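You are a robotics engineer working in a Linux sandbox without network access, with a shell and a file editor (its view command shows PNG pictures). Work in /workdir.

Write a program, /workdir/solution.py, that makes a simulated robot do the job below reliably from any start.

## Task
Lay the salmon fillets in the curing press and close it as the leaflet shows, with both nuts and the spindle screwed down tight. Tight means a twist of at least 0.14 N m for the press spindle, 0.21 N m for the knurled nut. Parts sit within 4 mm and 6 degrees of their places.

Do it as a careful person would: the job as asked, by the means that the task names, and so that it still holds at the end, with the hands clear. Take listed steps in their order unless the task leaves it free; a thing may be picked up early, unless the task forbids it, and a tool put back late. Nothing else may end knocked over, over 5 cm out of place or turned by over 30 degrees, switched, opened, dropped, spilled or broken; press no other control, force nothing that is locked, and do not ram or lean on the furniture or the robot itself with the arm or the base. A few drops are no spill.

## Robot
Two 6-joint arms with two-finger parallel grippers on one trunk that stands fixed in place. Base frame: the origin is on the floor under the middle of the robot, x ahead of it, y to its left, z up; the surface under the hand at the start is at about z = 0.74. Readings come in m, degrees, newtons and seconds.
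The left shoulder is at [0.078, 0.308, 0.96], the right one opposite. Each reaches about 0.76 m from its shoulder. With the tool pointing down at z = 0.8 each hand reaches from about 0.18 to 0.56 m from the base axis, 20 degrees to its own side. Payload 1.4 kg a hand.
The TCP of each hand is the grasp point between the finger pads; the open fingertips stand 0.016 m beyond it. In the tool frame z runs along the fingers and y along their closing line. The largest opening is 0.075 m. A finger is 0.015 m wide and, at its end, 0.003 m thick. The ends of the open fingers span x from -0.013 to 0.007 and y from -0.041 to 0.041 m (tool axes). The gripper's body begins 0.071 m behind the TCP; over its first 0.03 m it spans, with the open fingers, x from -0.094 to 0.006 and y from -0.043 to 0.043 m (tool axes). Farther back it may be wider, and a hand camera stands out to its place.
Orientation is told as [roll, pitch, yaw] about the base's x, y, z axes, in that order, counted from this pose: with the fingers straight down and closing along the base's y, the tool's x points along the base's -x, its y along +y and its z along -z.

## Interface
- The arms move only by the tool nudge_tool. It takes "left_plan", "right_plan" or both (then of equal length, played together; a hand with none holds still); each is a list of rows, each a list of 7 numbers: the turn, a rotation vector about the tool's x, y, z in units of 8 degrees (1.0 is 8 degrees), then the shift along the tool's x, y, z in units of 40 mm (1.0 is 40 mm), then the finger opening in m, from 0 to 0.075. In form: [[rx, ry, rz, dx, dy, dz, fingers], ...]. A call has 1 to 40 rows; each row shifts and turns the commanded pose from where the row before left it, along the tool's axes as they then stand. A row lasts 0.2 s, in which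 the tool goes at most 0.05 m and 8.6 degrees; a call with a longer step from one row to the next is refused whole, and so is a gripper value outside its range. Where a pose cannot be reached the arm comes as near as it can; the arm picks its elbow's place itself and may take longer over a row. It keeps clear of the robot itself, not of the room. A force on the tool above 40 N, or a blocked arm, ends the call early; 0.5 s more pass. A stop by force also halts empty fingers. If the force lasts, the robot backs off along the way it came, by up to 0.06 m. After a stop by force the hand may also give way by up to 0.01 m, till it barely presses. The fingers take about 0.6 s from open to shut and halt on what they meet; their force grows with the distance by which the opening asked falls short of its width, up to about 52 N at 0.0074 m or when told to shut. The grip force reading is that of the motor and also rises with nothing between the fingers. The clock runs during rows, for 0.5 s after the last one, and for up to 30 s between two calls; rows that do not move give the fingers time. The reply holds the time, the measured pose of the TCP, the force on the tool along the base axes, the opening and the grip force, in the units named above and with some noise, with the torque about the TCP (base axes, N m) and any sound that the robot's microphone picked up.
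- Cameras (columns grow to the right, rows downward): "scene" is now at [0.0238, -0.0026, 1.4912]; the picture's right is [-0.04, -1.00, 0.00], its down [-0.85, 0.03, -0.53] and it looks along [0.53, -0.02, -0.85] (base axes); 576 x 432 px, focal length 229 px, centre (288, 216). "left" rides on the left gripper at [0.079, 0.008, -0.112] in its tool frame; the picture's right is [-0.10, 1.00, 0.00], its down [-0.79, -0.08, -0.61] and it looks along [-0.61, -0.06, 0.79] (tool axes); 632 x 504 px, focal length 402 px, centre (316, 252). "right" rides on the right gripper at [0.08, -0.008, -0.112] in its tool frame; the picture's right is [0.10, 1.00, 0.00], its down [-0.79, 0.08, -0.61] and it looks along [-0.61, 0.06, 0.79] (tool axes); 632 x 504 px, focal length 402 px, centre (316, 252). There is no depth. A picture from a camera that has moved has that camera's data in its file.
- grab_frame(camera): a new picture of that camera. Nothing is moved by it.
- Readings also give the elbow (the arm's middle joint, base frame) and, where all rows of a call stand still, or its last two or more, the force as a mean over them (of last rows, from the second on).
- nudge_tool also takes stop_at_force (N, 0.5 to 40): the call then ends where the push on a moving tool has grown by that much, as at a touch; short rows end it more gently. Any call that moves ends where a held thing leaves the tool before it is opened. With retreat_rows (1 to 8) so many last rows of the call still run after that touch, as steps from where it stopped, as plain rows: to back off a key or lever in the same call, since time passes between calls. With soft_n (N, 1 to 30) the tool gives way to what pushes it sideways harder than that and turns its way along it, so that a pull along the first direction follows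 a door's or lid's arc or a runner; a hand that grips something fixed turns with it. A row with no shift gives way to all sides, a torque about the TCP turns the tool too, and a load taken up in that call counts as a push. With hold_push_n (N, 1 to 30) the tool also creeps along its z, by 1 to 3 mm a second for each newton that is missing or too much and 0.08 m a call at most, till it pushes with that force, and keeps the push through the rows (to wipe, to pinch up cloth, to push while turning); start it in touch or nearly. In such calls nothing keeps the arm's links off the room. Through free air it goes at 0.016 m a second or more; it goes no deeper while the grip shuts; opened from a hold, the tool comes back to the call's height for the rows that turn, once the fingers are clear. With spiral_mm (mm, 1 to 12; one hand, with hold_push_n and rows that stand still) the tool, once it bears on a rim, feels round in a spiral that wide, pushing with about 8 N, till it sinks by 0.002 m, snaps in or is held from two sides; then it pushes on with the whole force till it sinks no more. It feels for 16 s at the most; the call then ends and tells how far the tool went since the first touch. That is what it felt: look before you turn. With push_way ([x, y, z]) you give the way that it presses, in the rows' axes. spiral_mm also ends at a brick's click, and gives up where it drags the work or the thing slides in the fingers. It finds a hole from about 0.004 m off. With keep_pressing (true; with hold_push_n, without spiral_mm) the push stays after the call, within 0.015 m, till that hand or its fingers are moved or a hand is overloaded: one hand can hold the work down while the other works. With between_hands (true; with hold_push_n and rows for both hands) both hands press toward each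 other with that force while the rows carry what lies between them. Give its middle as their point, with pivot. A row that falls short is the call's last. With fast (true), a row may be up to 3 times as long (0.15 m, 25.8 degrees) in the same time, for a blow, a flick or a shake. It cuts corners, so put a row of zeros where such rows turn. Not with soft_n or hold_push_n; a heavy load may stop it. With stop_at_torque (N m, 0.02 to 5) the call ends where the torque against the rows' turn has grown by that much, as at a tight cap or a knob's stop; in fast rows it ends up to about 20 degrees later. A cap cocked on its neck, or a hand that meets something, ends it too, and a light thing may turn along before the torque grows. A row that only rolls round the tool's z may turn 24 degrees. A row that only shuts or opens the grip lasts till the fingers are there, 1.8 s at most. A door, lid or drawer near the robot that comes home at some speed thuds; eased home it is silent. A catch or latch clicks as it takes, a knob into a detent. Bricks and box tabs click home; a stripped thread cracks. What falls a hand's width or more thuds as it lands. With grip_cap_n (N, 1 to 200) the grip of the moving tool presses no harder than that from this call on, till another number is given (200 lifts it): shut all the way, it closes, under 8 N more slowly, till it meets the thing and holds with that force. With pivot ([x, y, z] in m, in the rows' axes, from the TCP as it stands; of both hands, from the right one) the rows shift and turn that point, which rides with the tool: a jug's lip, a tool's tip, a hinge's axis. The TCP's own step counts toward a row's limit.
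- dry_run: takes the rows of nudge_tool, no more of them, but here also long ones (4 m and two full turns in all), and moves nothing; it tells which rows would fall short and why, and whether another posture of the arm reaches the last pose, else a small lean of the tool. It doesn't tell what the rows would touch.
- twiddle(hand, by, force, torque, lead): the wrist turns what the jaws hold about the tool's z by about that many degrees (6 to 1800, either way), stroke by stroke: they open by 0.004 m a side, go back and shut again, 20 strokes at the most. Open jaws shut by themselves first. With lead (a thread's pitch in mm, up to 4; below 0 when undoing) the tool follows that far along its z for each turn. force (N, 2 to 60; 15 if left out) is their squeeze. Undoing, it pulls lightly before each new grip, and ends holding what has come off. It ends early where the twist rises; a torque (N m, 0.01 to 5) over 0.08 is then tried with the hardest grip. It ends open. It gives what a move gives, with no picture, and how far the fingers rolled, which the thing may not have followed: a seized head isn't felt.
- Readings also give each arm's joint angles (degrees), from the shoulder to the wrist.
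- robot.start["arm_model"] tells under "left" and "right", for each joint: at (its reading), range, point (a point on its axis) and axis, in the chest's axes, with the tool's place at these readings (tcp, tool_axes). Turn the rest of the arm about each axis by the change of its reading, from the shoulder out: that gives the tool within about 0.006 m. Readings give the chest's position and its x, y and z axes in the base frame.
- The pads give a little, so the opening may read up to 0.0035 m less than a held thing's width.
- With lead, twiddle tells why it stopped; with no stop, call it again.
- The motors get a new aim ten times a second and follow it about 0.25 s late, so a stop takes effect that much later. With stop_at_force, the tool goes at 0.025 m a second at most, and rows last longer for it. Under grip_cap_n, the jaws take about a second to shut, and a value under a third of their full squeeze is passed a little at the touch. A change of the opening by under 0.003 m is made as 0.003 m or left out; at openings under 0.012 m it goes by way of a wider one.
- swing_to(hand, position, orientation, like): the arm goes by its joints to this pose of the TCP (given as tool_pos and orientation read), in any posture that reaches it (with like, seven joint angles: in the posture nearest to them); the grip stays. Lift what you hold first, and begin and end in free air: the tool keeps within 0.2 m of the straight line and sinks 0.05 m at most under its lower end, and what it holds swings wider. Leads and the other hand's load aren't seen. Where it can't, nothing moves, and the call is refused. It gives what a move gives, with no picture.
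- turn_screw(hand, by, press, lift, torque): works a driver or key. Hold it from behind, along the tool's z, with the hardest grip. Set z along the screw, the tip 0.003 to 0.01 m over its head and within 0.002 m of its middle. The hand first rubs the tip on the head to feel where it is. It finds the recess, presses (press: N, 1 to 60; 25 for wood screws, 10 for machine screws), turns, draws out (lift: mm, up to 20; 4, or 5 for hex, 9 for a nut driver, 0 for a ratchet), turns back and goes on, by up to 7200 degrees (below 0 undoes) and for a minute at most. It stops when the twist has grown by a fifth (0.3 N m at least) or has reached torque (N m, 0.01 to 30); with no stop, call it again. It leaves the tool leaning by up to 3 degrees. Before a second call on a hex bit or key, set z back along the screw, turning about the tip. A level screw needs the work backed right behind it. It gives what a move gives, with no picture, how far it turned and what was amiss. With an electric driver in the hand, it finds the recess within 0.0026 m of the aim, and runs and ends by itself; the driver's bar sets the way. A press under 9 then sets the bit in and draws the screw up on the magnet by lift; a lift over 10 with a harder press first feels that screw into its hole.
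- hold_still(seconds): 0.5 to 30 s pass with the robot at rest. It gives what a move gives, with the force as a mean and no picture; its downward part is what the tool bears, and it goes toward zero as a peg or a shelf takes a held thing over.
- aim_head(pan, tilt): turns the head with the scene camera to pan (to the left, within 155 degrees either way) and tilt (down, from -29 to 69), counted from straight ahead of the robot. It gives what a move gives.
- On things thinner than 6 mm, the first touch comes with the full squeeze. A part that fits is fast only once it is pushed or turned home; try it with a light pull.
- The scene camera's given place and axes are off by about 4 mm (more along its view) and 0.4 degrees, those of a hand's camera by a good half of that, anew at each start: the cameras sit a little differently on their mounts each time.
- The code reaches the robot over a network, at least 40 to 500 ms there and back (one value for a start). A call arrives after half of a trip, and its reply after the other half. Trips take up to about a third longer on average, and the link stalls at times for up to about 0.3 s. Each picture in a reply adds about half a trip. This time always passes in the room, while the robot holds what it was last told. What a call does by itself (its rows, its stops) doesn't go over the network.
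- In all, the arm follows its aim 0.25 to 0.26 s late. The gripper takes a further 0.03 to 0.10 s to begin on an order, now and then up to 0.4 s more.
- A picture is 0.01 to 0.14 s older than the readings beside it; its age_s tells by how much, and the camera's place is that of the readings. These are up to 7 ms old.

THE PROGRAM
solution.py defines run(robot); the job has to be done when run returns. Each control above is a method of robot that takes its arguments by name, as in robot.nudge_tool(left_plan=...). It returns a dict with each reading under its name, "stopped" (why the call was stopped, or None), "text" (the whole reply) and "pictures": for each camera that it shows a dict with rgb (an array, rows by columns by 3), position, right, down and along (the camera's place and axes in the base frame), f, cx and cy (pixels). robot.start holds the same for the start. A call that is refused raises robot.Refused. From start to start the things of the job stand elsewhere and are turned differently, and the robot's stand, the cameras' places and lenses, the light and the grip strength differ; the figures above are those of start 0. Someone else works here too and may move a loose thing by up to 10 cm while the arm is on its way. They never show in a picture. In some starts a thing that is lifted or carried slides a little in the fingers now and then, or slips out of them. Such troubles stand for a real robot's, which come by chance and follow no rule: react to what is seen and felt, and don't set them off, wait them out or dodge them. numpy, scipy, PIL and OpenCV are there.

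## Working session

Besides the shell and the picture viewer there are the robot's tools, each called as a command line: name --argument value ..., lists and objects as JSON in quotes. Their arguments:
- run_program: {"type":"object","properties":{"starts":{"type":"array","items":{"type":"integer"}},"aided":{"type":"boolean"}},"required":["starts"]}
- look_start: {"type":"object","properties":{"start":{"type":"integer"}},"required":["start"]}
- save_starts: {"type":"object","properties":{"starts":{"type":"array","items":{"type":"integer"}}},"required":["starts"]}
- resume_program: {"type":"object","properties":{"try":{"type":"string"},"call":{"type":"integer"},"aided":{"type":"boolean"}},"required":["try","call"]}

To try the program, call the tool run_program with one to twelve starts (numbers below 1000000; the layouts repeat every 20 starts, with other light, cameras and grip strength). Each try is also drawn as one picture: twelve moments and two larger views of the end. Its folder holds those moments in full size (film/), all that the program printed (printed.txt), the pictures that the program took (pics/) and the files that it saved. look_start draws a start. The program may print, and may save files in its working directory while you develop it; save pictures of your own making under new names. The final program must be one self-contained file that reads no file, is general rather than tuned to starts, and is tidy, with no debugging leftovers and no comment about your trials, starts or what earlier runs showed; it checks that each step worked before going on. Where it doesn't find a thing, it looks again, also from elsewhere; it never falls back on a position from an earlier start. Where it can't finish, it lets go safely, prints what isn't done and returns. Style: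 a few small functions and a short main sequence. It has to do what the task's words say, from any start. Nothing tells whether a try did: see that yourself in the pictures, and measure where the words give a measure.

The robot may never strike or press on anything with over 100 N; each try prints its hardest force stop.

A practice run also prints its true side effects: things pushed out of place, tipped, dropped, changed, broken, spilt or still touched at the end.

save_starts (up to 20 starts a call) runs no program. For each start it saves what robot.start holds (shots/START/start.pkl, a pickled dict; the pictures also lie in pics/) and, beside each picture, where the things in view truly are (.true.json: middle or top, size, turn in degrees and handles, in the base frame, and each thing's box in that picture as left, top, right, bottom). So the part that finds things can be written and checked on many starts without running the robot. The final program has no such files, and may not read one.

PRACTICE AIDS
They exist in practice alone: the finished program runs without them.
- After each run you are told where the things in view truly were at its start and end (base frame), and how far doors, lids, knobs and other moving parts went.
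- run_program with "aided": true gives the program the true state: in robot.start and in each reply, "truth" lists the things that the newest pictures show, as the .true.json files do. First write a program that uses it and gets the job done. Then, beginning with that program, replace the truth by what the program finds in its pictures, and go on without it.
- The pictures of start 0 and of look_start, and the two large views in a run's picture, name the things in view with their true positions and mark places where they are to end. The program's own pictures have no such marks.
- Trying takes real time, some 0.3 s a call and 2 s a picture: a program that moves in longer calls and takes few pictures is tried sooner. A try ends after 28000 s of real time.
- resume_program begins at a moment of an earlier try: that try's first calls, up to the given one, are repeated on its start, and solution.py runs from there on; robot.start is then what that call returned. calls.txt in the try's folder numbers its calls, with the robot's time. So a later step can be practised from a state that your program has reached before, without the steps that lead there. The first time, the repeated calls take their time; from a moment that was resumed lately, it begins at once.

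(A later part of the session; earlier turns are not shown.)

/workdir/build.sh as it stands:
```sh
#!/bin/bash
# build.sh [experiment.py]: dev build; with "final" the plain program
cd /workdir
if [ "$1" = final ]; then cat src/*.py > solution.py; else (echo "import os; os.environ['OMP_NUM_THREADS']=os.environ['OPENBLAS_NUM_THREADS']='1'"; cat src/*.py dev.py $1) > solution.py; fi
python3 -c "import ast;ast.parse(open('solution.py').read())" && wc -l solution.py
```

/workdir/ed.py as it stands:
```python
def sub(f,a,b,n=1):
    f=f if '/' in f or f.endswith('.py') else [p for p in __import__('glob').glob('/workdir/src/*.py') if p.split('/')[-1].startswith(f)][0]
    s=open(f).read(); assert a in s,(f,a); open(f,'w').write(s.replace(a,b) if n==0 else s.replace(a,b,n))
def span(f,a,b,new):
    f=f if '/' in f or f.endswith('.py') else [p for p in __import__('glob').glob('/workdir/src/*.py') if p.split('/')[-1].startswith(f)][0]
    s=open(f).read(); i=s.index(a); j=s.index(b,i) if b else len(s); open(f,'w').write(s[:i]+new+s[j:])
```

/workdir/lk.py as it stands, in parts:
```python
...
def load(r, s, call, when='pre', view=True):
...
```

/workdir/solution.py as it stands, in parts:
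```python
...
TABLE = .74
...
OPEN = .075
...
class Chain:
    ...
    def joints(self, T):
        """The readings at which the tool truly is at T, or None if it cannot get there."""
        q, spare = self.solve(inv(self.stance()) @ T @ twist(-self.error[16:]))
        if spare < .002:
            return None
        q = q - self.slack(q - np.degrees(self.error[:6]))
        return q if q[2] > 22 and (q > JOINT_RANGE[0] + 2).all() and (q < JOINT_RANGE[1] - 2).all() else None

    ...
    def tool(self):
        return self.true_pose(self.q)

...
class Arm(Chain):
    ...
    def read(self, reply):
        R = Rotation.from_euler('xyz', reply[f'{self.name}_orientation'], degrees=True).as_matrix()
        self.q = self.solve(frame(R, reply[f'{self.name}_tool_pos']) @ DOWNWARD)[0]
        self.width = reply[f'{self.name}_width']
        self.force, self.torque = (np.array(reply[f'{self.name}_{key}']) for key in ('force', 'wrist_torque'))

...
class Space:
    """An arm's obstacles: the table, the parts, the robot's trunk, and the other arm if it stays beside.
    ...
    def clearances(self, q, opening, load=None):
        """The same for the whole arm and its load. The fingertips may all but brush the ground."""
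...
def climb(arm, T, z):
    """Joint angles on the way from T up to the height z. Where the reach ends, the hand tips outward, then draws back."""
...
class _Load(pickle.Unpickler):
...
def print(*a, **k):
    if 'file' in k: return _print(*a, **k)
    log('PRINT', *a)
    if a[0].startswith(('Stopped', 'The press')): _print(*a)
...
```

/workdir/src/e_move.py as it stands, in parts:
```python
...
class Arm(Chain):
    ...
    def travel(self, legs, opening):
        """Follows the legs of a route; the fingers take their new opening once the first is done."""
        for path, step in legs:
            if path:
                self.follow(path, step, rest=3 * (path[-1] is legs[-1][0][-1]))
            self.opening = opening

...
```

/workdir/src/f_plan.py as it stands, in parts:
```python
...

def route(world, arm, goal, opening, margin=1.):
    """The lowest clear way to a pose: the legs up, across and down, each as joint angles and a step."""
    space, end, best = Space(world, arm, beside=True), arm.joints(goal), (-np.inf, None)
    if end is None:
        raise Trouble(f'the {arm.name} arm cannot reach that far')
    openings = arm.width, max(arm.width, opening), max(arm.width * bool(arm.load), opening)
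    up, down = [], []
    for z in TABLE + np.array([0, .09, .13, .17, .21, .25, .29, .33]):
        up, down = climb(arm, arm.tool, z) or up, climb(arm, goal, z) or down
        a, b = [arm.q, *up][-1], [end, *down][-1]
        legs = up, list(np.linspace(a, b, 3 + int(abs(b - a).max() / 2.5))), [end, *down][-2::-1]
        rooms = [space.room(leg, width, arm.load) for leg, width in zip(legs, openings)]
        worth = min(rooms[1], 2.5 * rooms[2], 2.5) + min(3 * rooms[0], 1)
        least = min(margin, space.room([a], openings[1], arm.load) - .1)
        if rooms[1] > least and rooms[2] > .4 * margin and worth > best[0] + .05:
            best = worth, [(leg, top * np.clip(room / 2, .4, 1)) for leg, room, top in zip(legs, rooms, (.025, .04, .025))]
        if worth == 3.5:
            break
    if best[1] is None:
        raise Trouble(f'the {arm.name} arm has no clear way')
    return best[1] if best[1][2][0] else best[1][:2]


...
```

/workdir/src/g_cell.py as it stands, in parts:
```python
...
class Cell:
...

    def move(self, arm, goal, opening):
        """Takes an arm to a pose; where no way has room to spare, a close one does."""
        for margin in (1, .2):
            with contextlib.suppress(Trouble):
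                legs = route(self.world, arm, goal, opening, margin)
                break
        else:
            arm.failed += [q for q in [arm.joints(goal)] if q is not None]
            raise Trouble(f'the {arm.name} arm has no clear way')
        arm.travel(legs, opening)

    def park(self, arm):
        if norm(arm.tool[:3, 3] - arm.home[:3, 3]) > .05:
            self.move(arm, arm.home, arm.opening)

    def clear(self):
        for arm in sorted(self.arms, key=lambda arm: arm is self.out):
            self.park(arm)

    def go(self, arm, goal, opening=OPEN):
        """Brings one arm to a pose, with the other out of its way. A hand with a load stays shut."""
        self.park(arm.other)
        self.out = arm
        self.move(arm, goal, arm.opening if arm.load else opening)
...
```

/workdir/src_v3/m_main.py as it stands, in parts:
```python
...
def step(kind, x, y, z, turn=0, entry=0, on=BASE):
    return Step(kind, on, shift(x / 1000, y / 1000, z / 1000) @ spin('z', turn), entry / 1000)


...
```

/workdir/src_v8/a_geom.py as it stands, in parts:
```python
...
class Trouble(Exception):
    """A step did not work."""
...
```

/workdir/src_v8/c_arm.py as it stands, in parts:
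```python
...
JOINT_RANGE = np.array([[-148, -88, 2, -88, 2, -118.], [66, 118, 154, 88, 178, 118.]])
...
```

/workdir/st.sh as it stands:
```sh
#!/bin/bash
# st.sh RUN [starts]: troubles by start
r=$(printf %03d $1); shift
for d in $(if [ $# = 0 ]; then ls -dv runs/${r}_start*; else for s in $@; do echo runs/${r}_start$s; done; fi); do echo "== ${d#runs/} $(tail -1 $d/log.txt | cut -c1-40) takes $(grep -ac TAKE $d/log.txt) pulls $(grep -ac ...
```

```bash
cd /workdir && grep -a -A22 "523  675.2" /tmp/mock_start5/log.txt | cut -c1-150 | tail -20; tail -12 /tmp/mock_start5/lag.txt | cut -c1-140; ls /tmp/mock_start5/*.pkl | tail -3
```

```text
[526  679.6]    ! nudge_tool 
[527  679.6] look r 0.1s w43.0 nut 0.90  | low:
[528  680.6]    ! nudge_tool 
[529  681.6]    ! nudge_tool 
[530  683.6]    ! nudge_tool 
[531  683.6] look r 0.1s w30.0 nut 0.90  inhand [ 6.6853  0.     20.685 ] | low:
[532  684.6]    ! nudge_tool 
[533  686.8]    ! nudge_tool 
[534  686.8] look r 0.1s w30.0 nut 0.90  inhand [ 6.6853  0.     20.685 ] off [-0.0019 -0.0123 30.    ] turn 0.0 lean 0.0 | low:
[534  686.8] view l nut dist 0.42 az 170 el 30 1s
[535  687.8]    ! nudge_tool 
[536  693.4]    ! nudge_tool 
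[537  693.4] look r 0.1s w30.0 nut 0.90  inhand [ 6.6853  0.     20.685 ] off [-0.0019 -0.0123 30.    ] turn 0.0 lean 0.0 | low:
[538  693.4] look l 0.1s w75.0 nut 0.90  inhand [ 6.6853  0.     20.685 ] off [-0.0019 -0.0123 30.    ] turn 0.0 lean 0.0 | low:
[539  696.0]    ! nudge_tool 
[540  696.0] look r 0.1s w30.0 nut 0.90  inhand [ 6.6853  0.     20.685 ] off [-0.0003 -0.0021  5.    ] turn 0.0 lean 0.0 | low:
[541  696.0] look l 0.1s w75.0 nut 0.90  inhand [ 6.6853  0.     20.685 ] off [-0.0003 -0.0021  5.    ] turn 0.0 lean 0.0 | low:
[542  698.2]    ! nudge_tool 
[542  698.2] creep [-0.  0. -9.] went [-0.0663 -0.0474 -9.0081] F [0 0 0] -> [0 0 0]
[543  698.2] look r 0.1s w30.0 nut 0.90  inhand [ 6.6853  0.     20.685 ] off [-0.0455  0.069  -4.0081] turn -0.0 lean 0.9 | low:
526 r 0 3 0.15 0.0 -0.0 -0.0 0.0 0.0 0.0 -0.0 0.0 0.0 22.0 62.0 63.0 25.0 94.0 6.0 0 0 0
530 r 0 3 0.15 0.0 -0.0 0.0 -0.0 0.0 0.0 -0.0 0.0 -0.0 22.0 59.0 61.0 30.0 94.0 6.0 0 0 0
532 r 0 0 0.15 0.0 0.0 -0.0 -0.0 0.0 0.0 0.0 0.0 -0.0 22.0 56.0 58.0 36.0 94.0 6.0 0 0 0
533 r 0 3 0.15 0.0 -0.0 0.0 -0.0 0.0 0.0 -0.0 0.0 -0.0 36.0 39.0 60.0 51.0 92.0 4.0 0 0 0
535 l 0 0 0.15 0.0 -0.0 0.0 0.0 0.0 0.0 0.0 -0.0 0.0 -48.0 -4.0 87.0 86.0 90.0 -0.0 0 0 0
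536 l 0 3 0.15 -0.0 0.0 -0.0 -0.0 -0.0 -0.0 0.0 -0.0 0.0 49.0 -22.0 107.0 51.0 100.0 70.0 0 0 0
539 r 0 3 0.15 0.0 0.0 0.0 -0.0 0.0 0.0 -0.0 0.0 -0.0 36.0 39.0 66.0 45.0 92.0 4.0 0 0 0
542 r 1 3 0.15 0.0 -0.0 0.0 -0.0 0.0 0.0 -0.0 0.0 -0.0 36.0 40.0 66.0 45.0 92.0 4.0 0 0 0
545 r 1 2 0.15 0.0 -0.0 0.0 -0.0 0.0 0.0 -0.0 0.0 0.0 40.0 55.0 39.0 73.0 116.0 60.0 0 0 0
546 r 1 3 0.15 0.0 -0.0 0.0 -0.0 0.0 0.0 -0.0 0.0 -0.0 40.0 54.0 39.0 73.0 116.0 60.0 0 0 0
549 r 1 3 0.15 0.0 -0.0 0.0 -0.0 0.0 0.0 -0.0 0.0 -0.0 40.0 54.0 39.0 73.0 116.0 60.0 0 0 0
552 r 0 3 0.15 -0.0 -0.0 0.0 -0.0 0.0 0.0 0.0 -0.0 -0.0 40.0 56.0 27.0 81.0 116.0 60.0 0 0 0
/tmp/mock_start5/snap_627.2.pkl
/tmp/mock_start5/snap_667.2.pkl
/tmp/mock_start5/snap_86.4.pkl
```

```bash
cd /workdir && cat > t58.py <<'EOF'
src = open('/workdir/solution.py').read(); exec(compile(src, 'solution.py', 'exec'))
cell,_=_Load(open('/tmp/mock_start5/snap_667.2.pkl','rb')).load()
L,R=cell.arms; L.q=np.array([49.,-22,107,51,100,70]); R.q=np.array([40.,56,27,81,116,60]); L.width=OPEN
sp=Space(cell.world,L,beside=True); end=L.joints(L.home); print(L.tool[:3,3]*1000,R.tool[:3,3]*1000,end)
for z in TABLE+np.array([0,.21,.25,.29,.33]):
    up=climb(L,L.tool,z) or []; dn=climb(L,L.home,z) or []
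    a,b=[L.q,*up][-1],[end,*dn][-1]
    C=[sp.clearances(q,OPEN) for q in np.linspace(a,b,12)]
    print(z,len(up),'things',np.array([c[:-2].min() for c in C]).min().round(1),'arm',np.array([c[-2] for c in C]).round(1),'trunk',np.array([c[-1] for c in C]).round(1))
EOF
python3 t58.py
```

```text
Traceback (most recent call last):
  File "/workdir/t58.py", line 4, in <module>
    sp=Space(cell.world,L,beside=True); end=L.joints(L.home); print(L.tool[:3,3]*1000,R.tool[:3,3]*1000,end)
                                                              ~~~~~^^^^^^^^^^^^^^^^^^^^^^^^^^^^^^^^^^^^^^^^^
  File "solution.py", line 2041, in print
    log('PRINT', *a)
    ~~~^^^^^^^^^^^^^
  File "solution.py", line 1972, in log
    with open('log.txt', 'a') as f: print(f'[{SPY.calls:3d} {SPY.time:6.1f}]', *a, file=f)
                                              ^^^^^^^^^
AttributeError: 'NoneType' object has no attribute 'calls'
```

```bash
cd /workdir && sed -i '1a print=_print' t58.py && python3 t58.py; rm -f log.txt
```

```text
[ 260.5   51.3 1099.2] [483.    4.5 960.1] [-48.3  -5.3  97.3  78.   89.9  -0.3]
0.74 0 things 40.9 arm [ 1.2 -0.3 -0.2  1.4  3.9  6.7  9.6 12.4 14.7 17.  19.4 21.7] trunk [55.3 55.3 10.1  9.2  8.6  8.1  7.7  7.5  7.1  7.1  7.   7. ]
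0.95 0 things 40.9 arm [ 1.2 -0.3 -0.2  1.4  3.9  6.7  9.6 12.4 14.7 17.  19.4 21.7] trunk [55.3 55.3 10.1  9.2  8.6  8.1  7.7  7.5  7.1  7.1  7.   7. ]
0.99 0 things 40.9 arm [ 1.2 -0.3 -0.2  1.4  3.9  6.7  9.6 12.4 14.7 17.  19.4 21.7] trunk [55.3 55.3 10.1  9.2  8.6  8.1  7.7  7.5  7.1  7.1  7.   7. ]
1.03 0 things 40.9 arm [ 1.2 -0.3 -0.2  1.4  3.9  6.7  9.6 12.4 14.7 17.  19.4 21.7] trunk [55.3 55.3 10.1  9.2  8.6  8.1  7.7  7.5  7.1  7.1  7.   7. ]
1.07 0 things 43.0 arm [ 1.2 -0.2  0.   1.6  4.1  6.9  9.8 12.7 15.3 17.7 20.  22.3] trunk [55.3 55.3 55.3 55.3 55.3  8.8  8.5  8.1 55.3 55.3 55.3 55.3]
```

```bash
cd /workdir && python3 - <<'EOF'
from ed import *
sub('f_', '''def route(world, arm, goal, opening, margin=1.):
    """The lowest clear way to a pose: the legs up, across and down, each as joint angles and a step."""''',
'''def route(world, arm, goal, opening, margin=1., bend=(0, 0, 0)):
    """The lowest clear way to a pose: the legs up, across and down, each as joint angles and a step.
    On the way across, the shoulder, elbow and wrist may bend aside by some degrees."""''')
sub('f_', """        legs = up, list(np.linspace(a, b, 3 + int(abs(b - a).max() / 2.5))), [end, *down][-2::-1]
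""", """        t = np.linspace(0, 1, 3 + int((abs(b - a).max() + norm(bend)) / 2.5))[:, None]
        across = a + t * (b - a) + np.sin(np.pi * t) * np.r_[0, bend, 0, 0]
        legs = up, list(np.clip(across, *JOINT_RANGE)), [end, *down][-2::-1]
""")
span('g_', "    def move(self, arm", "    def clear(self)", '''    def move(self, arm, goal, opening):
        """Takes an arm to a pose; where no way has room to spare, a close one does."""
        for margin, bend in itertools.product((1, .2), ((0, 0, 0), (-25, 0, 25), (-25, 20, 5), (-20, 0, 0))):
            with contextlib.suppress(Trouble):
                legs = route(self.world, arm, goal, opening, margin, bend)
                break
        else:
            arm.failed += [q for q in [arm.joints(goal)] if q is not None]
            raise Trouble(f'the {arm.name} arm has no clear way')
        arm.travel(legs, opening)

    def park(self, arm, alone=False):
        """Takes an arm home; if it cannot get there, the other goes first."""
        try:
            if norm(arm.tool[:3, 3] - arm.home[:3, 3]) > .05:
                self.move(arm, arm.home, arm.opening)
        except Trouble:
            if alone:
                raise
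            self.park(arm.other, True)
            self.park(arm, True)

''')
EOF
./build.sh x0.py; cat >> t58.py <<'EOF'
import time
for bend in ((0, 0, 0), (-25, 0, 25), (-25, 20, 5), (-20, 0, 0)):
    t=time.time()
    try: r=route(cell.world,L,L.home,OPEN,1,bend); print(bend,[(len(a),b) for a,b in r],time.time()-t)
    except Trouble as e: print(bend,e,time.time()-t)
EOF
python3 t58.py | tail -4
```

```text
2139 solution.py
(0, 0, 0) the left arm has no clear way 0.17301559448242188
(-25, 0, 25) [(0, np.float64(0.025)), (56, np.float64(0.023916432958895117))] 0.21126484870910645
(-25, 20, 5) the left arm has no clear way 0.21900057792663574
(-20, 0, 0) [(0, np.float64(0.025)), (49, np.float64(0.02167723764892989))] 0.18218779563903809
```

run_program --starts '[5,6,7,10,11,12,13,14,16,17,18,19]' --aided true

```text
start 5: the program ran to its end; ended at 2066 s after 1098 calls; force stops 0; side effects: none; picture: runs/030_start5/film.png
truly, at the start (base frame, m): press base middle [0.48, 0.121, 0.822], turned -89.0 degrees; curing dish middle [0.366, 0.416, 0.758], turned 85.0 degrees; drain rack middle [0.51, 0.381, 0.769], turned -88.0 degrees; salmon fillet middle [0.372, -0.082, 0.761], turned -94.0 degrees; lemon slice middle [0.302, -0.228, 0.752], turned 150.0 degrees; cucumber slice middle [0.709, -0.24, 0.745], turned -141.0 degrees; salmon fillet middle [0.37, -0.157, 0.761], turned -88.0 degrees; lemon slice middle [0.461, -0.385, 0.745], turned -139.0 degrees; cucumber slice middle [0.436, -0.294, 0.751], turned -88.0 degrees; juniper sachet middle [0.325, 0.1, 0.749], turned -3.0 degrees; press plate middle [0.536, -0.199, 0.753], turned 2.0 degrees; thrust cap middle [0.709, -0.062, 0.748], turned -105.0 degrees; press beam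 middle [0.611, 0.111, 0.75], turned -90.0 degrees; collar middle [0.601, 0.476, 0.744], turned -92.0 degrees; press spindle middle [0.592, -0.377, 0.756], turned -31.0 degrees; knurled nut middle [0.33, 0.026, 0.748], turned 139.0 degrees
truly, at the end (base frame, m): press base middle [0.479, 0.121, 0.822], turned -89.0 degrees; curing dish middle [0.48, 0.12, 0.782], turned -88.0 degrees; drain rack middle [0.48, 0.123, 0.797], turned 92.0 degrees; salmon fillet middle [0.479, 0.077, 0.789], turned -90.0 degrees; salmon fillet middle [0.478, 0.169, 0.789], turned -89.0 degrees; press plate middle [0.48, 0.12, 0.825], turned 91.0 degrees; thrust cap middle [0.48, 0.12, 0.838], turned -85.0 degrees; press beam middle [0.48, 0.121, 0.878], turned -89.0 degrees; collar middle [0.476, 0.239, 0.892], turned -119.0 degrees; collar middle [0.481, 0.004, 0.892], turned -116.0 degrees; press spindle middle [0.48, 0.121, 0.885], turned 126.0 degrees; knurled nut middle [0.477, 0.239, 0.905], turned -158.0 degrees; knurled nut middle [0.482, 0.003, 0.905], turned -34.0 degrees; lemon peel tube middle [0.437, 0.77, 0.807], turned -90.0 degrees; fish board middle [0.37, -0.177, 0.744], turned -91.0 degrees
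The press is packed and screwed down.

start 6: the program ran to its end; ended at 2290 s after 1199 calls; force stops 0; side effects: none; picture: runs/030_start6/film.png
truly, at the start (base frame, m): press base middle [0.54, 0.051, 0.822], turned -90.0 degrees; curing dish middle [0.431, 0.32, 0.758], turned -93.0 degrees; drain rack middle [0.573, 0.317, 0.769], turned -92.0 degrees; salmon fillet middle [0.373, -0.125, 0.761], turned -177.0 degrees; lemon slice middle [0.349, -0.386, 0.75], turned 126.0 degrees; cucumber slice middle [0.465, -0.425, 0.745], turned -26.0 degrees; salmon fillet middle [0.405, -0.223, 0.761], turned -84.0 degrees; lemon slice middle [0.413, -0.356, 0.753], turned -174.0 degrees; juniper sachet middle [0.4, -0.003, 0.749], turned 148.0 degrees; press plate middle [0.58, -0.207, 0.753], turned -94.0 degrees; thrust cap middle [0.556, -0.436, 0.748], turned 8.0 degrees; press beam middle [0.652, 0.04, 0.75], turned -90.0 degrees; collar middle [0.662, 0.37, 0.744], turned -90.0 degrees; collar middle [0.447, 0.485, 0.744], turned 62.0 degrees; press spindle middle [0.794, -0.201, 0.756], turned 133.0 degrees; knurled nut middle [0.415, 0.124, 0.748], turned 24.0 degrees
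truly, at the end (base frame, m): press base middle [0.537, 0.051, 0.822], turned -92.0 degrees; curing dish middle [0.536, 0.049, 0.782], turned 88.0 degrees; drain rack middle [0.536, 0.051, 0.797], turned -91.0 degrees; salmon fillet middle [0.534, 0.005, 0.789], turned 88.0 degrees; salmon fillet middle [0.538, 0.097, 0.789], turned -92.0 degrees; press plate middle [0.535, 0.05, 0.825], turned -91.0 degrees; thrust cap middle [0.534, 0.05, 0.838], turned 107.0 degrees; press beam middle [0.536, 0.051, 0.878], turned -92.0 degrees; collar middle [0.54, 0.168, 0.892], turned 7.0 degrees; press spindle middle [0.355, -0.047, 0.756], turned -6.0 degrees; knurled nut middle [0.54, 0.169, 0.905], turned 75.0 degrees; knurled nut middle [0.533, -0.067, 0.905], turned -142.0 degrees; fish board middle [0.406, -0.243, 0.744], turned -87.0 degrees; lemon peel tube middle [0.487, 0.72, 0.807], turned -90.0 degrees
Stopped, as the press spindle is not in its place. Not done: press spindle

start 7: the program ran to its end; ended at 2147 s after 1146 calls; force stops 0; side effects: none; picture: runs/030_start7/film.png
truly, at the start (base frame, m): press base middle [0.462, 0.049, 0.822], turned -92.0 degrees; curing dish middle [0.358, 0.343, 0.758], turned 79.0 degrees; drain rack middle [0.512, 0.314, 0.769], turned -91.0 degrees; salmon fillet middle [0.359, -0.162, 0.761], turned -91.0 degrees; lemon slice middle [0.312, -0.434, 0.745], turned -110.0 degrees; cucumber slice middle [0.356, -0.365, 0.753], turned 101.0 degrees; salmon fillet middle [0.375, -0.295, 0.761], turned -94.0 degrees; lemon slice middle [0.473, -0.377, 0.745], turned 99.0 degrees; cucumber slice middle [0.427, -0.45, 0.745], turned 114.0 degrees; juniper sachet middle [0.338, 0.056,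 0.749], turned 18.0 degrees; press plate middle [0.517, -0.221, 0.753], turned -93.0 degrees; thrust cap middle [0.653, -0.135, 0.748], turned 98.0 degrees; press beam middle [0.691, -0.015, 0.75], turned -158.0 degrees; press spindle middle [0.668, -0.251, 0.756], turned -129.0 degrees; knurled nut middle [0.334, 0.138, 0.748], turned 96.0 degrees; knurled nut middle [0.333, -0.065, 0.748], turned -122.0 degrees
truly, at the end (base frame, m): press base middle [0.46, 0.047, 0.822], turned -93.0 degrees; curing dish middle [0.461, 0.049, 0.782], turned -92.0 degrees; drain rack middle [0.459, 0.048, 0.797], turned -92.0 degrees; salmon fillet middle [0.458, 0.004, 0.789], turned -92.0 degrees; salmon fillet middle [0.463, 0.093, 0.789], turned -92.0 degrees; press plate middle [0.462, 0.048, 0.825], turned -93.0 degrees; thrust cap middle [0.462, 0.047, 0.838], turned 145.0 degrees; press beam middle [0.461, 0.047, 0.878], turned -93.0 degrees; collar middle [0.465, 0.166, 0.892], turned -36.0 degrees; press spindle middle [0.461, 0.047, 0.885], turned -29.0 degrees; knurled nut middle [0.466, 0.165, 0.905], turned 139.0 degrees; knurled nut middle [0.455, -0.07, 0.905], turned -103.0 degrees; fish board middle [0.363, -0.257, 0.744], turned -88.0 degrees; lemon peel tube middle [0.437, 0.72, 0.807], turned -90.0 degrees; pink pepper tube middle [0.497, 0.72, 0.807], turned -90.0 degrees
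The press is packed and screwed down.

start 10: the program ran to its end; ended at 2163 s after 1117 calls; force stops 0; side effects: none; picture: runs/030_start10/film.png
truly, at the start (base frame, m): press base middle [0.477, 0.058, 0.822], turned -86.0 degrees; curing dish middle [0.369, 0.365, 0.758], turned -86.0 degrees; drain rack middle [0.517, 0.315, 0.769], turned -90.0 degrees; salmon fillet middle [0.765, -0.238, 0.753], turned -157.0 degrees; lemon slice middle [0.328, -0.166, 0.753], turned 157.0 degrees; cucumber slice middle [0.311, -0.371, 0.753], turned -68.0 degrees; salmon fillet middle [0.362, -0.256, 0.761], turned -64.0 degrees; lemon slice middle [0.348, -0.442, 0.745], turned 91.0 degrees; cucumber slice middle [0.588, -0.438, 0.745], turned -116.0 degrees; juniper sachet middle [0.324, 0.115, 0.749], turned 109.0 degrees; press plate middle [0.509, -0.202, 0.753], turned -94.0 degrees; thrust cap middle [0.474, -0.334, 0.748], turned -60.0 degrees; press beam middle [0.602, 0.04, 0.75], turned -90.0 degrees; collar middle [0.514, 0.444, 0.744], turned -9.0 degrees; collar middle [0.606, 0.267, 0.744], turned 56.0 degrees; press spindle middle [0.462, -0.405, 0.756], turned -76.0 degrees
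truly, at the end (base frame, m): press base middle [0.476, 0.058, 0.822], turned -86.0 degrees; curing dish middle [0.476, 0.058, 0.782], turned 94.0 degrees; drain rack middle [0.477, 0.06, 0.797], turned 95.0 degrees; salmon fillet middle [0.475, 0.106, 0.789], turned -85.0 degrees; salmon fillet middle [0.481, 0.015, 0.789], turned -84.0 degrees; press plate middle [0.476, 0.057, 0.825], turned -86.0 degrees; thrust cap middle [0.476, 0.057, 0.838], turned 38.0 degrees; press beam middle [0.476, 0.057, 0.878], turned -86.0 degrees; collar middle [0.468, 0.176, 0.892], turned -16.0 degrees; press spindle middle [0.476, 0.057, 0.885], turned 64.0 degrees; knurled nut middle [0.468, 0.176, 0.905], turned 176.0 degrees; knurled nut middle [0.485, -0.06, 0.905], turned -100.0 degrees; fish board middle [0.372, -0.26, 0.744], turned -90.0 degrees; lemon peel tube middle [0.437, 0.72, 0.807], turned -90.0 degrees; cardamom tube middle [0.437, 0.775, 0.807], turned -90.0 degrees; pink pepper tube middle [0.497, 0.72, 0.807], turned -90.0 degrees
The press is packed and screwed down.

start 11: the program ran to its end; ended at 2246 s after 1191 calls; force stops 0; side effects: none; picture: runs/030_start11/film.png
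truly, at the start (base frame, m): press base middle [0.464, -0.065, 0.822], turned -88.0 degrees; curing dish middle [0.372, 0.235, 0.758], turned -83.0 degrees; drain rack middle [0.512, 0.184, 0.769], turned -89.0 degrees; salmon fillet middle [0.719, -0.344, 0.753], turned 94.0 degrees; lemon slice middle [0.423, -0.306, 0.753], turned 154.0 degrees; cucumber slice middle [0.652, -0.251, 0.745], turned -23.0 degrees; salmon fillet middle [0.329, -0.318, 0.761], turned -108.0 degrees; lemon slice middle [0.387, -0.536, 0.745], turned 115.0 degrees; cucumber slice middle [0.303, -0.466, 0.751], turned 6.0 degrees; juniper sachet middle [0.319, 0.008, 0.749], turned -42.0 degrees; press plate middle [0.522, -0.315, 0.753], turned -90.0 degrees; press beam middle [0.593, -0.056, 0.75], turned -94.0 degrees; collar middle [0.614, 0.245, 0.744], turned -83.0 degrees; collar middle [0.55, 0.313, 0.744], turned -156.0 degrees; press spindle middle [0.518, -0.523, 0.756], turned 110.0 degrees; knurled nut middle [0.604, 0.122, 0.748], turned -34.0 degrees
truly, at the end (base frame, m): press base middle [0.464, -0.065, 0.822], turned -88.0 degrees; curing dish middle [0.464, -0.066, 0.782], turned -88.0 degrees; drain rack middle [0.465, -0.066, 0.797], turned -89.0 degrees; salmon fillet middle [0.462, -0.02, 0.789], turned 92.0 degrees; salmon fillet middle [0.465, -0.11, 0.789], turned -89.0 degrees; press plate middle [0.464, -0.063, 0.825], turned -89.0 degrees; thrust cap middle [0.464, -0.063, 0.838], turned -70.0 degrees; press beam middle [0.464, -0.064, 0.878], turned -88.0 degrees; collar middle [0.468, -0.182, 0.892], turned -50.0 degrees; collar middle [0.459, 0.052, 0.892], turned -172.0 degrees; press spindle middle [0.566, -0.51, 0.777], turned 87.0 degrees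; knurled nut middle [0.46, 0.053, 0.905], turned -25.0 degrees; knurled nut middle [0.468, -0.183, 0.905], turned 96.0 degrees; lemon peel tube middle [0.437, 0.62, 0.807], turned -90.0 degrees; fish board middle [0.372, -0.36, 0.744], turned -90.0 degrees; cardamom tube middle [0.437, 0.675, 0.807], turned -90.0 degrees
Stopped, as the press spindle is not in its place. Not done: press spindle

start 12: the program ran to its end; ended at 2204 s after 1232 calls; force stops 0; side effects: none; picture: runs/030_start12/film.png
truly, at the start (base frame, m): press base middle [0.529, 0.063, 0.822], turned -91.0 degrees; curing dish middle [0.418, 0.323, 0.758], turned -101.0 degrees; drain rack middle [0.578, 0.36, 0.769], turned -90.0 degrees; salmon fillet middle [0.345, -0.155, 0.76], turned 11.0 degrees; lemon slice middle [0.463, -0.188, 0.753], turned 168.0 degrees; cucumber slice middle [0.77, -0.151, 0.745], turned 20.0 degrees; salmon fillet middle [0.401, -0.268, 0.761], turned 77.0 degrees; lemon slice middle [0.397, -0.384, 0.753], turned -47.0 degrees; cucumber slice middle [0.719, -0.228, 0.745], turned 108.0 degrees; juniper sachet middle [0.351, 0.039, 0.749], turned -1.0 degrees; press plate middle [0.561, -0.198, 0.753], turned -92.0 degrees; thrust cap middle [0.547, -0.321, 0.748], turned -64.0 degrees; press beam middle [0.657, 0.032, 0.75], turned -89.0 degrees; collar middle [0.635, 0.238, 0.744], turned -106.0 degrees; collar middle [0.664, 0.327, 0.744], turned -87.0 degrees; press spindle middle [0.543, -0.418, 0.756], turned 36.0 degrees
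truly, at the end (base frame, m): press base middle [0.53, 0.053, 0.822], turned -91.0 degrees; curing dish middle [0.529, 0.052, 0.782], turned 89.0 degrees; drain rack middle [0.53, 0.054, 0.797], turned 89.0 degrees; salmon fillet middle [0.528, 0.1, 0.789], turned 89.0 degrees; press plate middle [0.528, 0.054, 0.825], turned -92.0 degrees; thrust cap middle [0.528, 0.054, 0.838], turned 24.0 degrees; press beam middle [0.529, 0.053, 0.878], turned -91.0 degrees; collar middle [0.531, 0.171, 0.892], turned -91.0 degrees; press spindle middle [0.529, 0.053, 0.885], turned 105.0 degrees; knurled nut middle [0.531, 0.171, 0.905], turned -37.0 degrees; knurled nut middle [0.528, -0.065, 0.905], turned -107.0 degrees; fish board middle [0.421, -0.282, 0.744], turned -87.0 degrees; lemon peel tube middle [0.487, 0.72, 0.807], turned -90.0 degrees
The press is packed and screwed down.

start 13: the program ran to its end; ended at 1492 s after 790 calls; force stops 0; side effects: cure beam is still touched; picture: runs/030_start13/film.png
truly, at the start (base frame, m): press base middle [0.475, 0.05, 0.822], turned -86.0 degrees; curing dish middle [0.345, 0.331, 0.758], turned -91.0 degrees; drain rack middle [0.493, 0.335, 0.769], turned -101.0 degrees; salmon fillet middle [0.703, -0.149, 0.753], turned 121.0 degrees; lemon slice middle [0.425, -0.161, 0.753], turned 123.0 degrees; cucumber slice middle [0.41, -0.288, 0.753], turned -89.0 degrees; salmon fillet middle [0.327, -0.178, 0.761], turned -35.0 degrees; lemon slice middle [0.385, -0.432, 0.745], turned 10.0 degrees; cucumber slice middle [0.537, -0.425, 0.745], turned -38.0 degrees; juniper sachet middle [0.335, -0.008, 0.749], turned 144.0 degrees; press plate middle [0.527, -0.22, 0.753], turned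 -89.0 degrees; thrust cap middle [0.509, -0.336, 0.748], turned -91.0 degrees; press beam middle [0.602, 0.04, 0.75], turned -90.0 degrees; collar middle [0.51, 0.518, 0.744], turned -109.0 degrees; collar middle [0.609, 0.282, 0.744], turned -92.0 degrees; press spindle middle [0.742, -0.299, 0.756], turned 131.0 degrees
truly, at the end (base frame, m): press base middle [0.475, 0.05, 0.822], turned -86.0 degrees; curing dish middle [0.474, 0.049, 0.782], turned 94.0 degrees; drain rack middle [0.474, 0.051, 0.797], turned 95.0 degrees; salmon fillet middle [0.472, 0.097, 0.789], turned 95.0 degrees; salmon fillet middle [0.477, 0.006, 0.789], turned -84.0 degrees; juniper sachet middle [0.475, 0.053, 0.785], turned -86.0 degrees; press plate middle [0.476, 0.051, 0.825], turned -87.0 degrees; thrust cap middle [0.476, 0.052, 0.838], turned -26.0 degrees; press beam middle [0.226, -0.48, 1.011], turned 135.0 degrees; collar middle [0.51, 0.518, 0.744], turned -109.0 degrees; collar middle [0.609, 0.282, 0.744], turned -92.0 degrees; press spindle middle [0.742, -0.299, 0.756], turned 131.0 degrees; knurled nut middle [0.345, 0.097, 0.748], turned 140.0 degrees; knurled nut middle [0.284, 0.145, 0.748], turned -100.0 degrees; lemon peel tube middle [0.437, 0.72, 0.807], turned -90.0 degrees; fish board middle [0.381, -0.244, 0.744], turned -89.0 degrees
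Stopped, as the right arm has no clear way. Not done: press beam, collar, collar, knurled nut, knurled nut, press spindle

start 14: the program ran to its end; ended at 2560 s after 1202 calls; force stops 0; side effects: none; picture: runs/030_start14/film.png
truly, at the start (base frame, m): press base middle [0.457, -0.01, 0.822], turned -90.0 degrees; curing dish middle [0.346, 0.247, 0.758], turned -89.0 degrees; drain rack middle [0.493, 0.267, 0.769], turned -80.0 degrees; salmon fillet middle [0.354, -0.217, 0.761], turned -89.0 degrees; lemon slice middle [0.336, -0.491, 0.745], turned 21.0 degrees; cucumber slice middle [0.392, -0.354, 0.753], turned -86.0 degrees; salmon fillet middle [0.359, -0.292, 0.761], turned -83.0 degrees; lemon slice middle [0.298, -0.372, 0.752], turned -108.0 degrees; cucumber slice middle [0.396, -0.41, 0.753], turned -46.0 degrees; juniper sachet middle [0.324, 0.0, 0.749], turned 83.0 degrees; press plate middle [0.504, -0.259, 0.753], turned -94.0 degrees; thrust cap middle [0.49, -0.447, 0.748], turned 156.0 degrees; press beam middle [0.698, -0.19, 0.75], turned -89.0 degrees; collar middle [0.536, 0.428, 0.744], turned -161.0 degrees; collar middle [0.583, 0.093, 0.744], turned -20.0 degrees; knurled nut middle [0.327, 0.096, 0.748], turned -130.0 degrees
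truly, at the end (base frame, m): press base middle [0.456, -0.01, 0.822], turned -90.0 degrees; curing dish middle [0.457, -0.01, 0.782], turned -90.0 degrees; drain rack middle [0.457, -0.01, 0.797], turned -90.0 degrees; salmon fillet middle [0.456, -0.056, 0.789], turned -89.0 degrees; salmon fillet middle [0.454, 0.036, 0.789], turned -90.0 degrees; press plate middle [0.456, -0.011, 0.825], turned -90.0 degrees; thrust cap middle [0.456, -0.012, 0.838], turned -155.0 degrees; press beam middle [0.455, -0.011, 0.878], turned -90.0 degrees; collar middle [0.456, 0.108, 0.892], turned 151.0 degrees; press spindle middle [0.455, -0.011, 0.885], turned 125.0 degrees; knurled nut middle [0.456, 0.108, 0.905], turned -126.0 degrees; knurled nut middle [0.456, -0.128, 0.905], turned 2.0 degrees; fish board middle [0.36, -0.312, 0.744], turned -86.0 degrees; lemon peel tube middle [0.437, 0.67, 0.807], turned -90.0 degrees; cardamom tube middle [0.437, 0.725, 0.807], turned -90.0 degrees; pink pepper tube middle [0.497, 0.67, 0.807], turned -90.0 degrees
The press is packed and screwed down.

start 16: the program ran to its end; ended at 2967 s after 1262 calls; force stops 0; side effects: none; picture: runs/030_start16/film.png
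truly, at the start (base frame, m): press base middle [0.472, 0.063, 0.822], turned -93.0 degrees; curing dish middle [0.378, 0.365, 0.758], turned -82.0 degrees; drain rack middle [0.517, 0.315, 0.769], turned -90.0 degrees; salmon fillet middle [0.293, -0.144, 0.758], turned -8.0 degrees; lemon slice middle [0.493, -0.35, 0.745], turned -120.0 degrees; cucumber slice middle [0.294, -0.36, 0.749], turned -32.0 degrees; salmon fillet middle [0.375, -0.269, 0.761], turned -10.0 degrees; lemon slice middle [0.442, -0.445, 0.745], turned 176.0 degrees; juniper sachet middle [0.329, 0.08, 0.749], turned 41.0 degrees; press plate middle [0.508, -0.198, 0.753], turned -95.0 degrees; thrust cap middle [0.701, -0.165, 0.748], turned 154.0 degrees; press beam middle [0.6, 0.04, 0.75], turned -91.0 degrees; collar middle [0.541, 0.451, 0.744], turned -120.0 degrees; collar middle [0.611, 0.237, 0.744], turned -85.0 degrees; press spindle middle [0.714, -0.013, 0.756], turned 137.0 degrees; knurled nut middle [0.321, 0.169, 0.748], turned 84.0 degrees
truly, at the end (base frame, m): press base middle [0.473, 0.063, 0.822], turned -93.0 degrees; curing dish middle [0.472, 0.062, 0.782], turned 87.0 degrees; drain rack middle [0.473, 0.063, 0.797], turned 86.0 degrees; salmon fillet middle [0.471, 0.017, 0.789], turned 86.0 degrees; salmon fillet middle [0.476, 0.109, 0.789], turned -92.0 degrees; press plate middle [0.475, 0.064, 0.825], turned -94.0 degrees; thrust cap middle [0.475, 0.064, 0.838], turned -164.0 degrees; press beam middle [0.473, 0.063, 0.878], turned -93.0 degrees; collar middle [0.479, 0.18, 0.892], turned 147.0 degrees; press spindle middle [0.473, 0.063, 0.885], turned 129.0 degrees; knurled nut middle [0.48, 0.181, 0.905], turned 100.0 degrees; knurled nut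 middle [0.467, -0.055, 0.905], turned 33.0 degrees; fish board middle [0.372, -0.26, 0.744], turned -90.0 degrees; lemon peel tube middle [0.437, 0.72, 0.807], turned -90.0 degrees; pink pepper tube middle [0.497, 0.72, 0.807], turned -90.0 degrees
The press is packed and screwed down.

start 17: the program ran to its end; ended at 2717 s after 1295 calls; force stops 1, the hardest at 40 N; side effects: none; picture: runs/030_start17/film.png
truly, at the start (base frame, m): press base middle [0.491, -0.016, 0.822], turned -91.0 degrees; curing dish middle [0.419, 0.326, 0.758], turned 78.0 degrees; drain rack middle [0.567, 0.265, 0.769], turned -90.0 degrees; salmon fillet middle [0.418, -0.228, 0.761], turned -92.0 degrees; lemon slice middle [0.498, -0.498, 0.745], turned 158.0 degrees; cucumber slice middle [0.352, -0.379, 0.751], turned 152.0 degrees; salmon fillet middle [0.42, -0.303, 0.761], turned -86.0 degrees; lemon slice middle [0.355, -0.461, 0.75], turned 158.0 degrees; cucumber slice middle [0.451, -0.423, 0.753], turned -49.0 degrees; juniper sachet middle [0.371, 0.162, 0.749], turned -97.0 degrees; press plate middle [0.566, -0.26, 0.753], turned -85.0 degrees; thrust cap middle [0.769, -0.249, 0.748], turned 98.0 degrees; press beam middle [0.658, 0.019, 0.75], turned -90.0 degrees; collar middle [0.468, 0.177, 0.744], turned 129.0 degrees; collar middle [0.657, 0.249, 0.744], turned -21.0 degrees; press spindle middle [0.773, -0.395, 0.756], turned -10.0 degrees
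truly, at the end (base frame, m): press base middle [0.49, -0.016, 0.822], turned -91.0 degrees; curing dish middle [0.491, -0.017, 0.782], turned -91.0 degrees; drain rack middle [0.491, -0.018, 0.797], turned -92.0 degrees; salmon fillet middle [0.489, -0.061, 0.789], turned -91.0 degrees; salmon fillet middle [0.49, 0.029, 0.789], turned -91.0 degrees; press plate middle [0.49, -0.017, 0.825], turned -91.0 degrees; thrust cap middle [0.49, -0.016, 0.838], turned 129.0 degrees; press beam middle [0.49, -0.017, 0.878], turned -91.0 degrees; collar middle [0.488, -0.134, 0.892], turned 127.0 degrees; collar middle [0.494, 0.102, 0.892], turned -37.0 degrees; press spindle middle [0.49, -0.017, 0.885], turned 123.0 degrees; knurled nut middle [0.493, 0.102, 0.905], turned -102.0 degrees; knurled nut middle [0.488, -0.134, 0.905], turned 92.0 degrees; fish board middle [0.42, -0.323, 0.744], turned -89.0 degrees; lemon peel tube middle [0.487, 0.67, 0.807], turned -90.0 degrees; cardamom tube middle [0.487, 0.725, 0.807], turned -90.0 degrees
The press is packed and screwed down.

start 18: the program ran to its end; ended at 2306 s after 1218 calls; force stops 0; side effects: none; picture: runs/030_start18/film.png
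truly, at the start (base frame, m): press base middle [0.457, -0.06, 0.822], turned -90.0 degrees; curing dish middle [0.384, 0.187, 0.758], turned 91.0 degrees; drain rack middle [0.517, 0.215, 0.769], turned -90.0 degrees; salmon fillet middle [0.386, -0.252, 0.761], turned -92.0 degrees; lemon slice middle [0.311, -0.557, 0.745], turned 99.0 degrees; cucumber slice middle [0.535, -0.54, 0.745], turned -65.0 degrees; salmon fillet middle [0.387, -0.327, 0.761], turned -86.0 degrees; lemon slice middle [0.357, -0.421, 0.753], turned 98.0 degrees; cucumber slice middle [0.447, -0.541, 0.745], turned -161.0 degrees; juniper sachet middle [0.339, -0.106, 0.749], turned 15.0 degrees; press plate middle [0.522, -0.315, 0.753], turned -90.0 degrees; thrust cap middle [0.697, -0.256, 0.748], turned -13.0 degrees; press beam middle [0.569, -0.023, 0.75], turned -89.0 degrees; collar middle [0.287, 0.229, 0.744], turned 101.0 degrees; collar middle [0.593, 0.354, 0.744], turned -70.0 degrees; press spindle middle [0.766, -0.122, 0.756], turned 4.0 degrees
truly, at the end (base frame, m): press base middle [0.443, -0.064, 0.822], turned -96.0 degrees; curing dish middle [0.443, -0.064, 0.782], turned 84.0 degrees; drain rack middle [0.443, -0.063, 0.797], turned -96.0 degrees; salmon fillet middle [0.439, -0.108, 0.789], turned -95.0 degrees; salmon fillet middle [0.448, -0.018, 0.789], turned -95.0 degrees; press plate middle [0.444, -0.064, 0.825], turned -96.0 degrees; thrust cap middle [0.443, -0.063, 0.838], turned 7.0 degrees; press beam middle [0.443, -0.064, 0.878], turned -96.0 degrees; collar middle [0.455, 0.053, 0.892], turned -103.0 degrees; press spindle middle [0.628, -0.029, 0.756], turned -134.0 degrees; knurled nut middle [0.455, 0.053, 0.905], turned 129.0 degrees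; knurled nut middle [0.431, -0.181, 0.905], turned -110.0 degrees; lemon peel tube middle [0.437, 0.62, 0.807], turned -90.0 degrees; fish board middle [0.387, -0.347, 0.744], turned -89.0 degrees; cardamom tube middle [0.437, 0.675, 0.807], turned -90.0 degrees; pink pepper tube middle [0.497, 0.62, 0.807], turned -90.0 degrees
Stopped, as the press spindle is not in its place. Not done: press spindle

start 19: the program ran to its end; ended at 2317 s after 1219 calls; force stops 0; side effects: none; picture: runs/030_start19/film.png
truly, at the start (base frame, m): press base middle [0.49, -0.014, 0.822], turned -89.0 degrees; curing dish middle [0.357, 0.286, 0.758], turned -88.0 degrees; drain rack middle [0.516, 0.307, 0.769], turned -91.0 degrees; salmon fillet middle [0.372, -0.215, 0.761], turned -93.0 degrees; lemon slice middle [0.3, -0.356, 0.75], turned -165.0 degrees; cucumber slice middle [0.313, -0.494, 0.745], turned -13.0 degrees; salmon fillet middle [0.407, -0.394, 0.761], turned -40.0 degrees; lemon slice middle [0.506, -0.455, 0.745], turned -46.0 degrees; cucumber slice middle [0.756, -0.367, 0.745], turned 90.0 degrees; juniper sachet middle [0.351, -0.083, 0.749], turned -2.0 degrees; press plate middle [0.522, -0.265, 0.753], turned -90.0 degrees; thrust cap middle [0.437, -0.496, 0.748], turned -69.0 degrees; press beam middle [0.602, -0.01, 0.75], turned -90.0 degrees; collar middle [0.612, 0.38, 0.744], turned 136.0 degrees; collar middle [0.317, 0.027, 0.744], turned -32.0 degrees; press spindle middle [0.611, -0.484, 0.756], turned -81.0 degrees
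truly, at the end (base frame, m): press base middle [0.484, -0.012, 0.822], turned -92.0 degrees; curing dish middle [0.485, -0.011, 0.782], turned -92.0 degrees; drain rack middle [0.484, -0.009, 0.797], turned -92.0 degrees; salmon fillet middle [0.48, -0.056, 0.789], turned -92.0 degrees; salmon fillet middle [0.485, 0.035, 0.789], turned -92.0 degrees; lemon slice middle [0.461, 0.033, 0.807], turned -13.0 degrees; cucumber slice middle [0.507, 0.034, 0.807], turned 133.0 degrees; press plate middle [0.484, -0.013, 0.825], turned -91.0 degrees; thrust cap middle [0.484, -0.013, 0.838], turned 7.0 degrees; press beam middle [0.484, -0.011, 0.878], turned -92.0 degrees; collar middle [0.488, 0.106, 0.892], turned 122.0 degrees; collar middle [0.481, -0.129, 0.892], turned -46.0 degrees; press spindle middle [0.484, -0.011, 0.885], turned 44.0 degrees; knurled nut middle [0.488, 0.106, 0.905], turned -62.0 degrees; knurled nut middle [0.48, -0.13, 0.905], turned -41.0 degrees; fish board middle [0.372, -0.31, 0.744], turned -90.0 degrees
The press is packed and screwed down.
```

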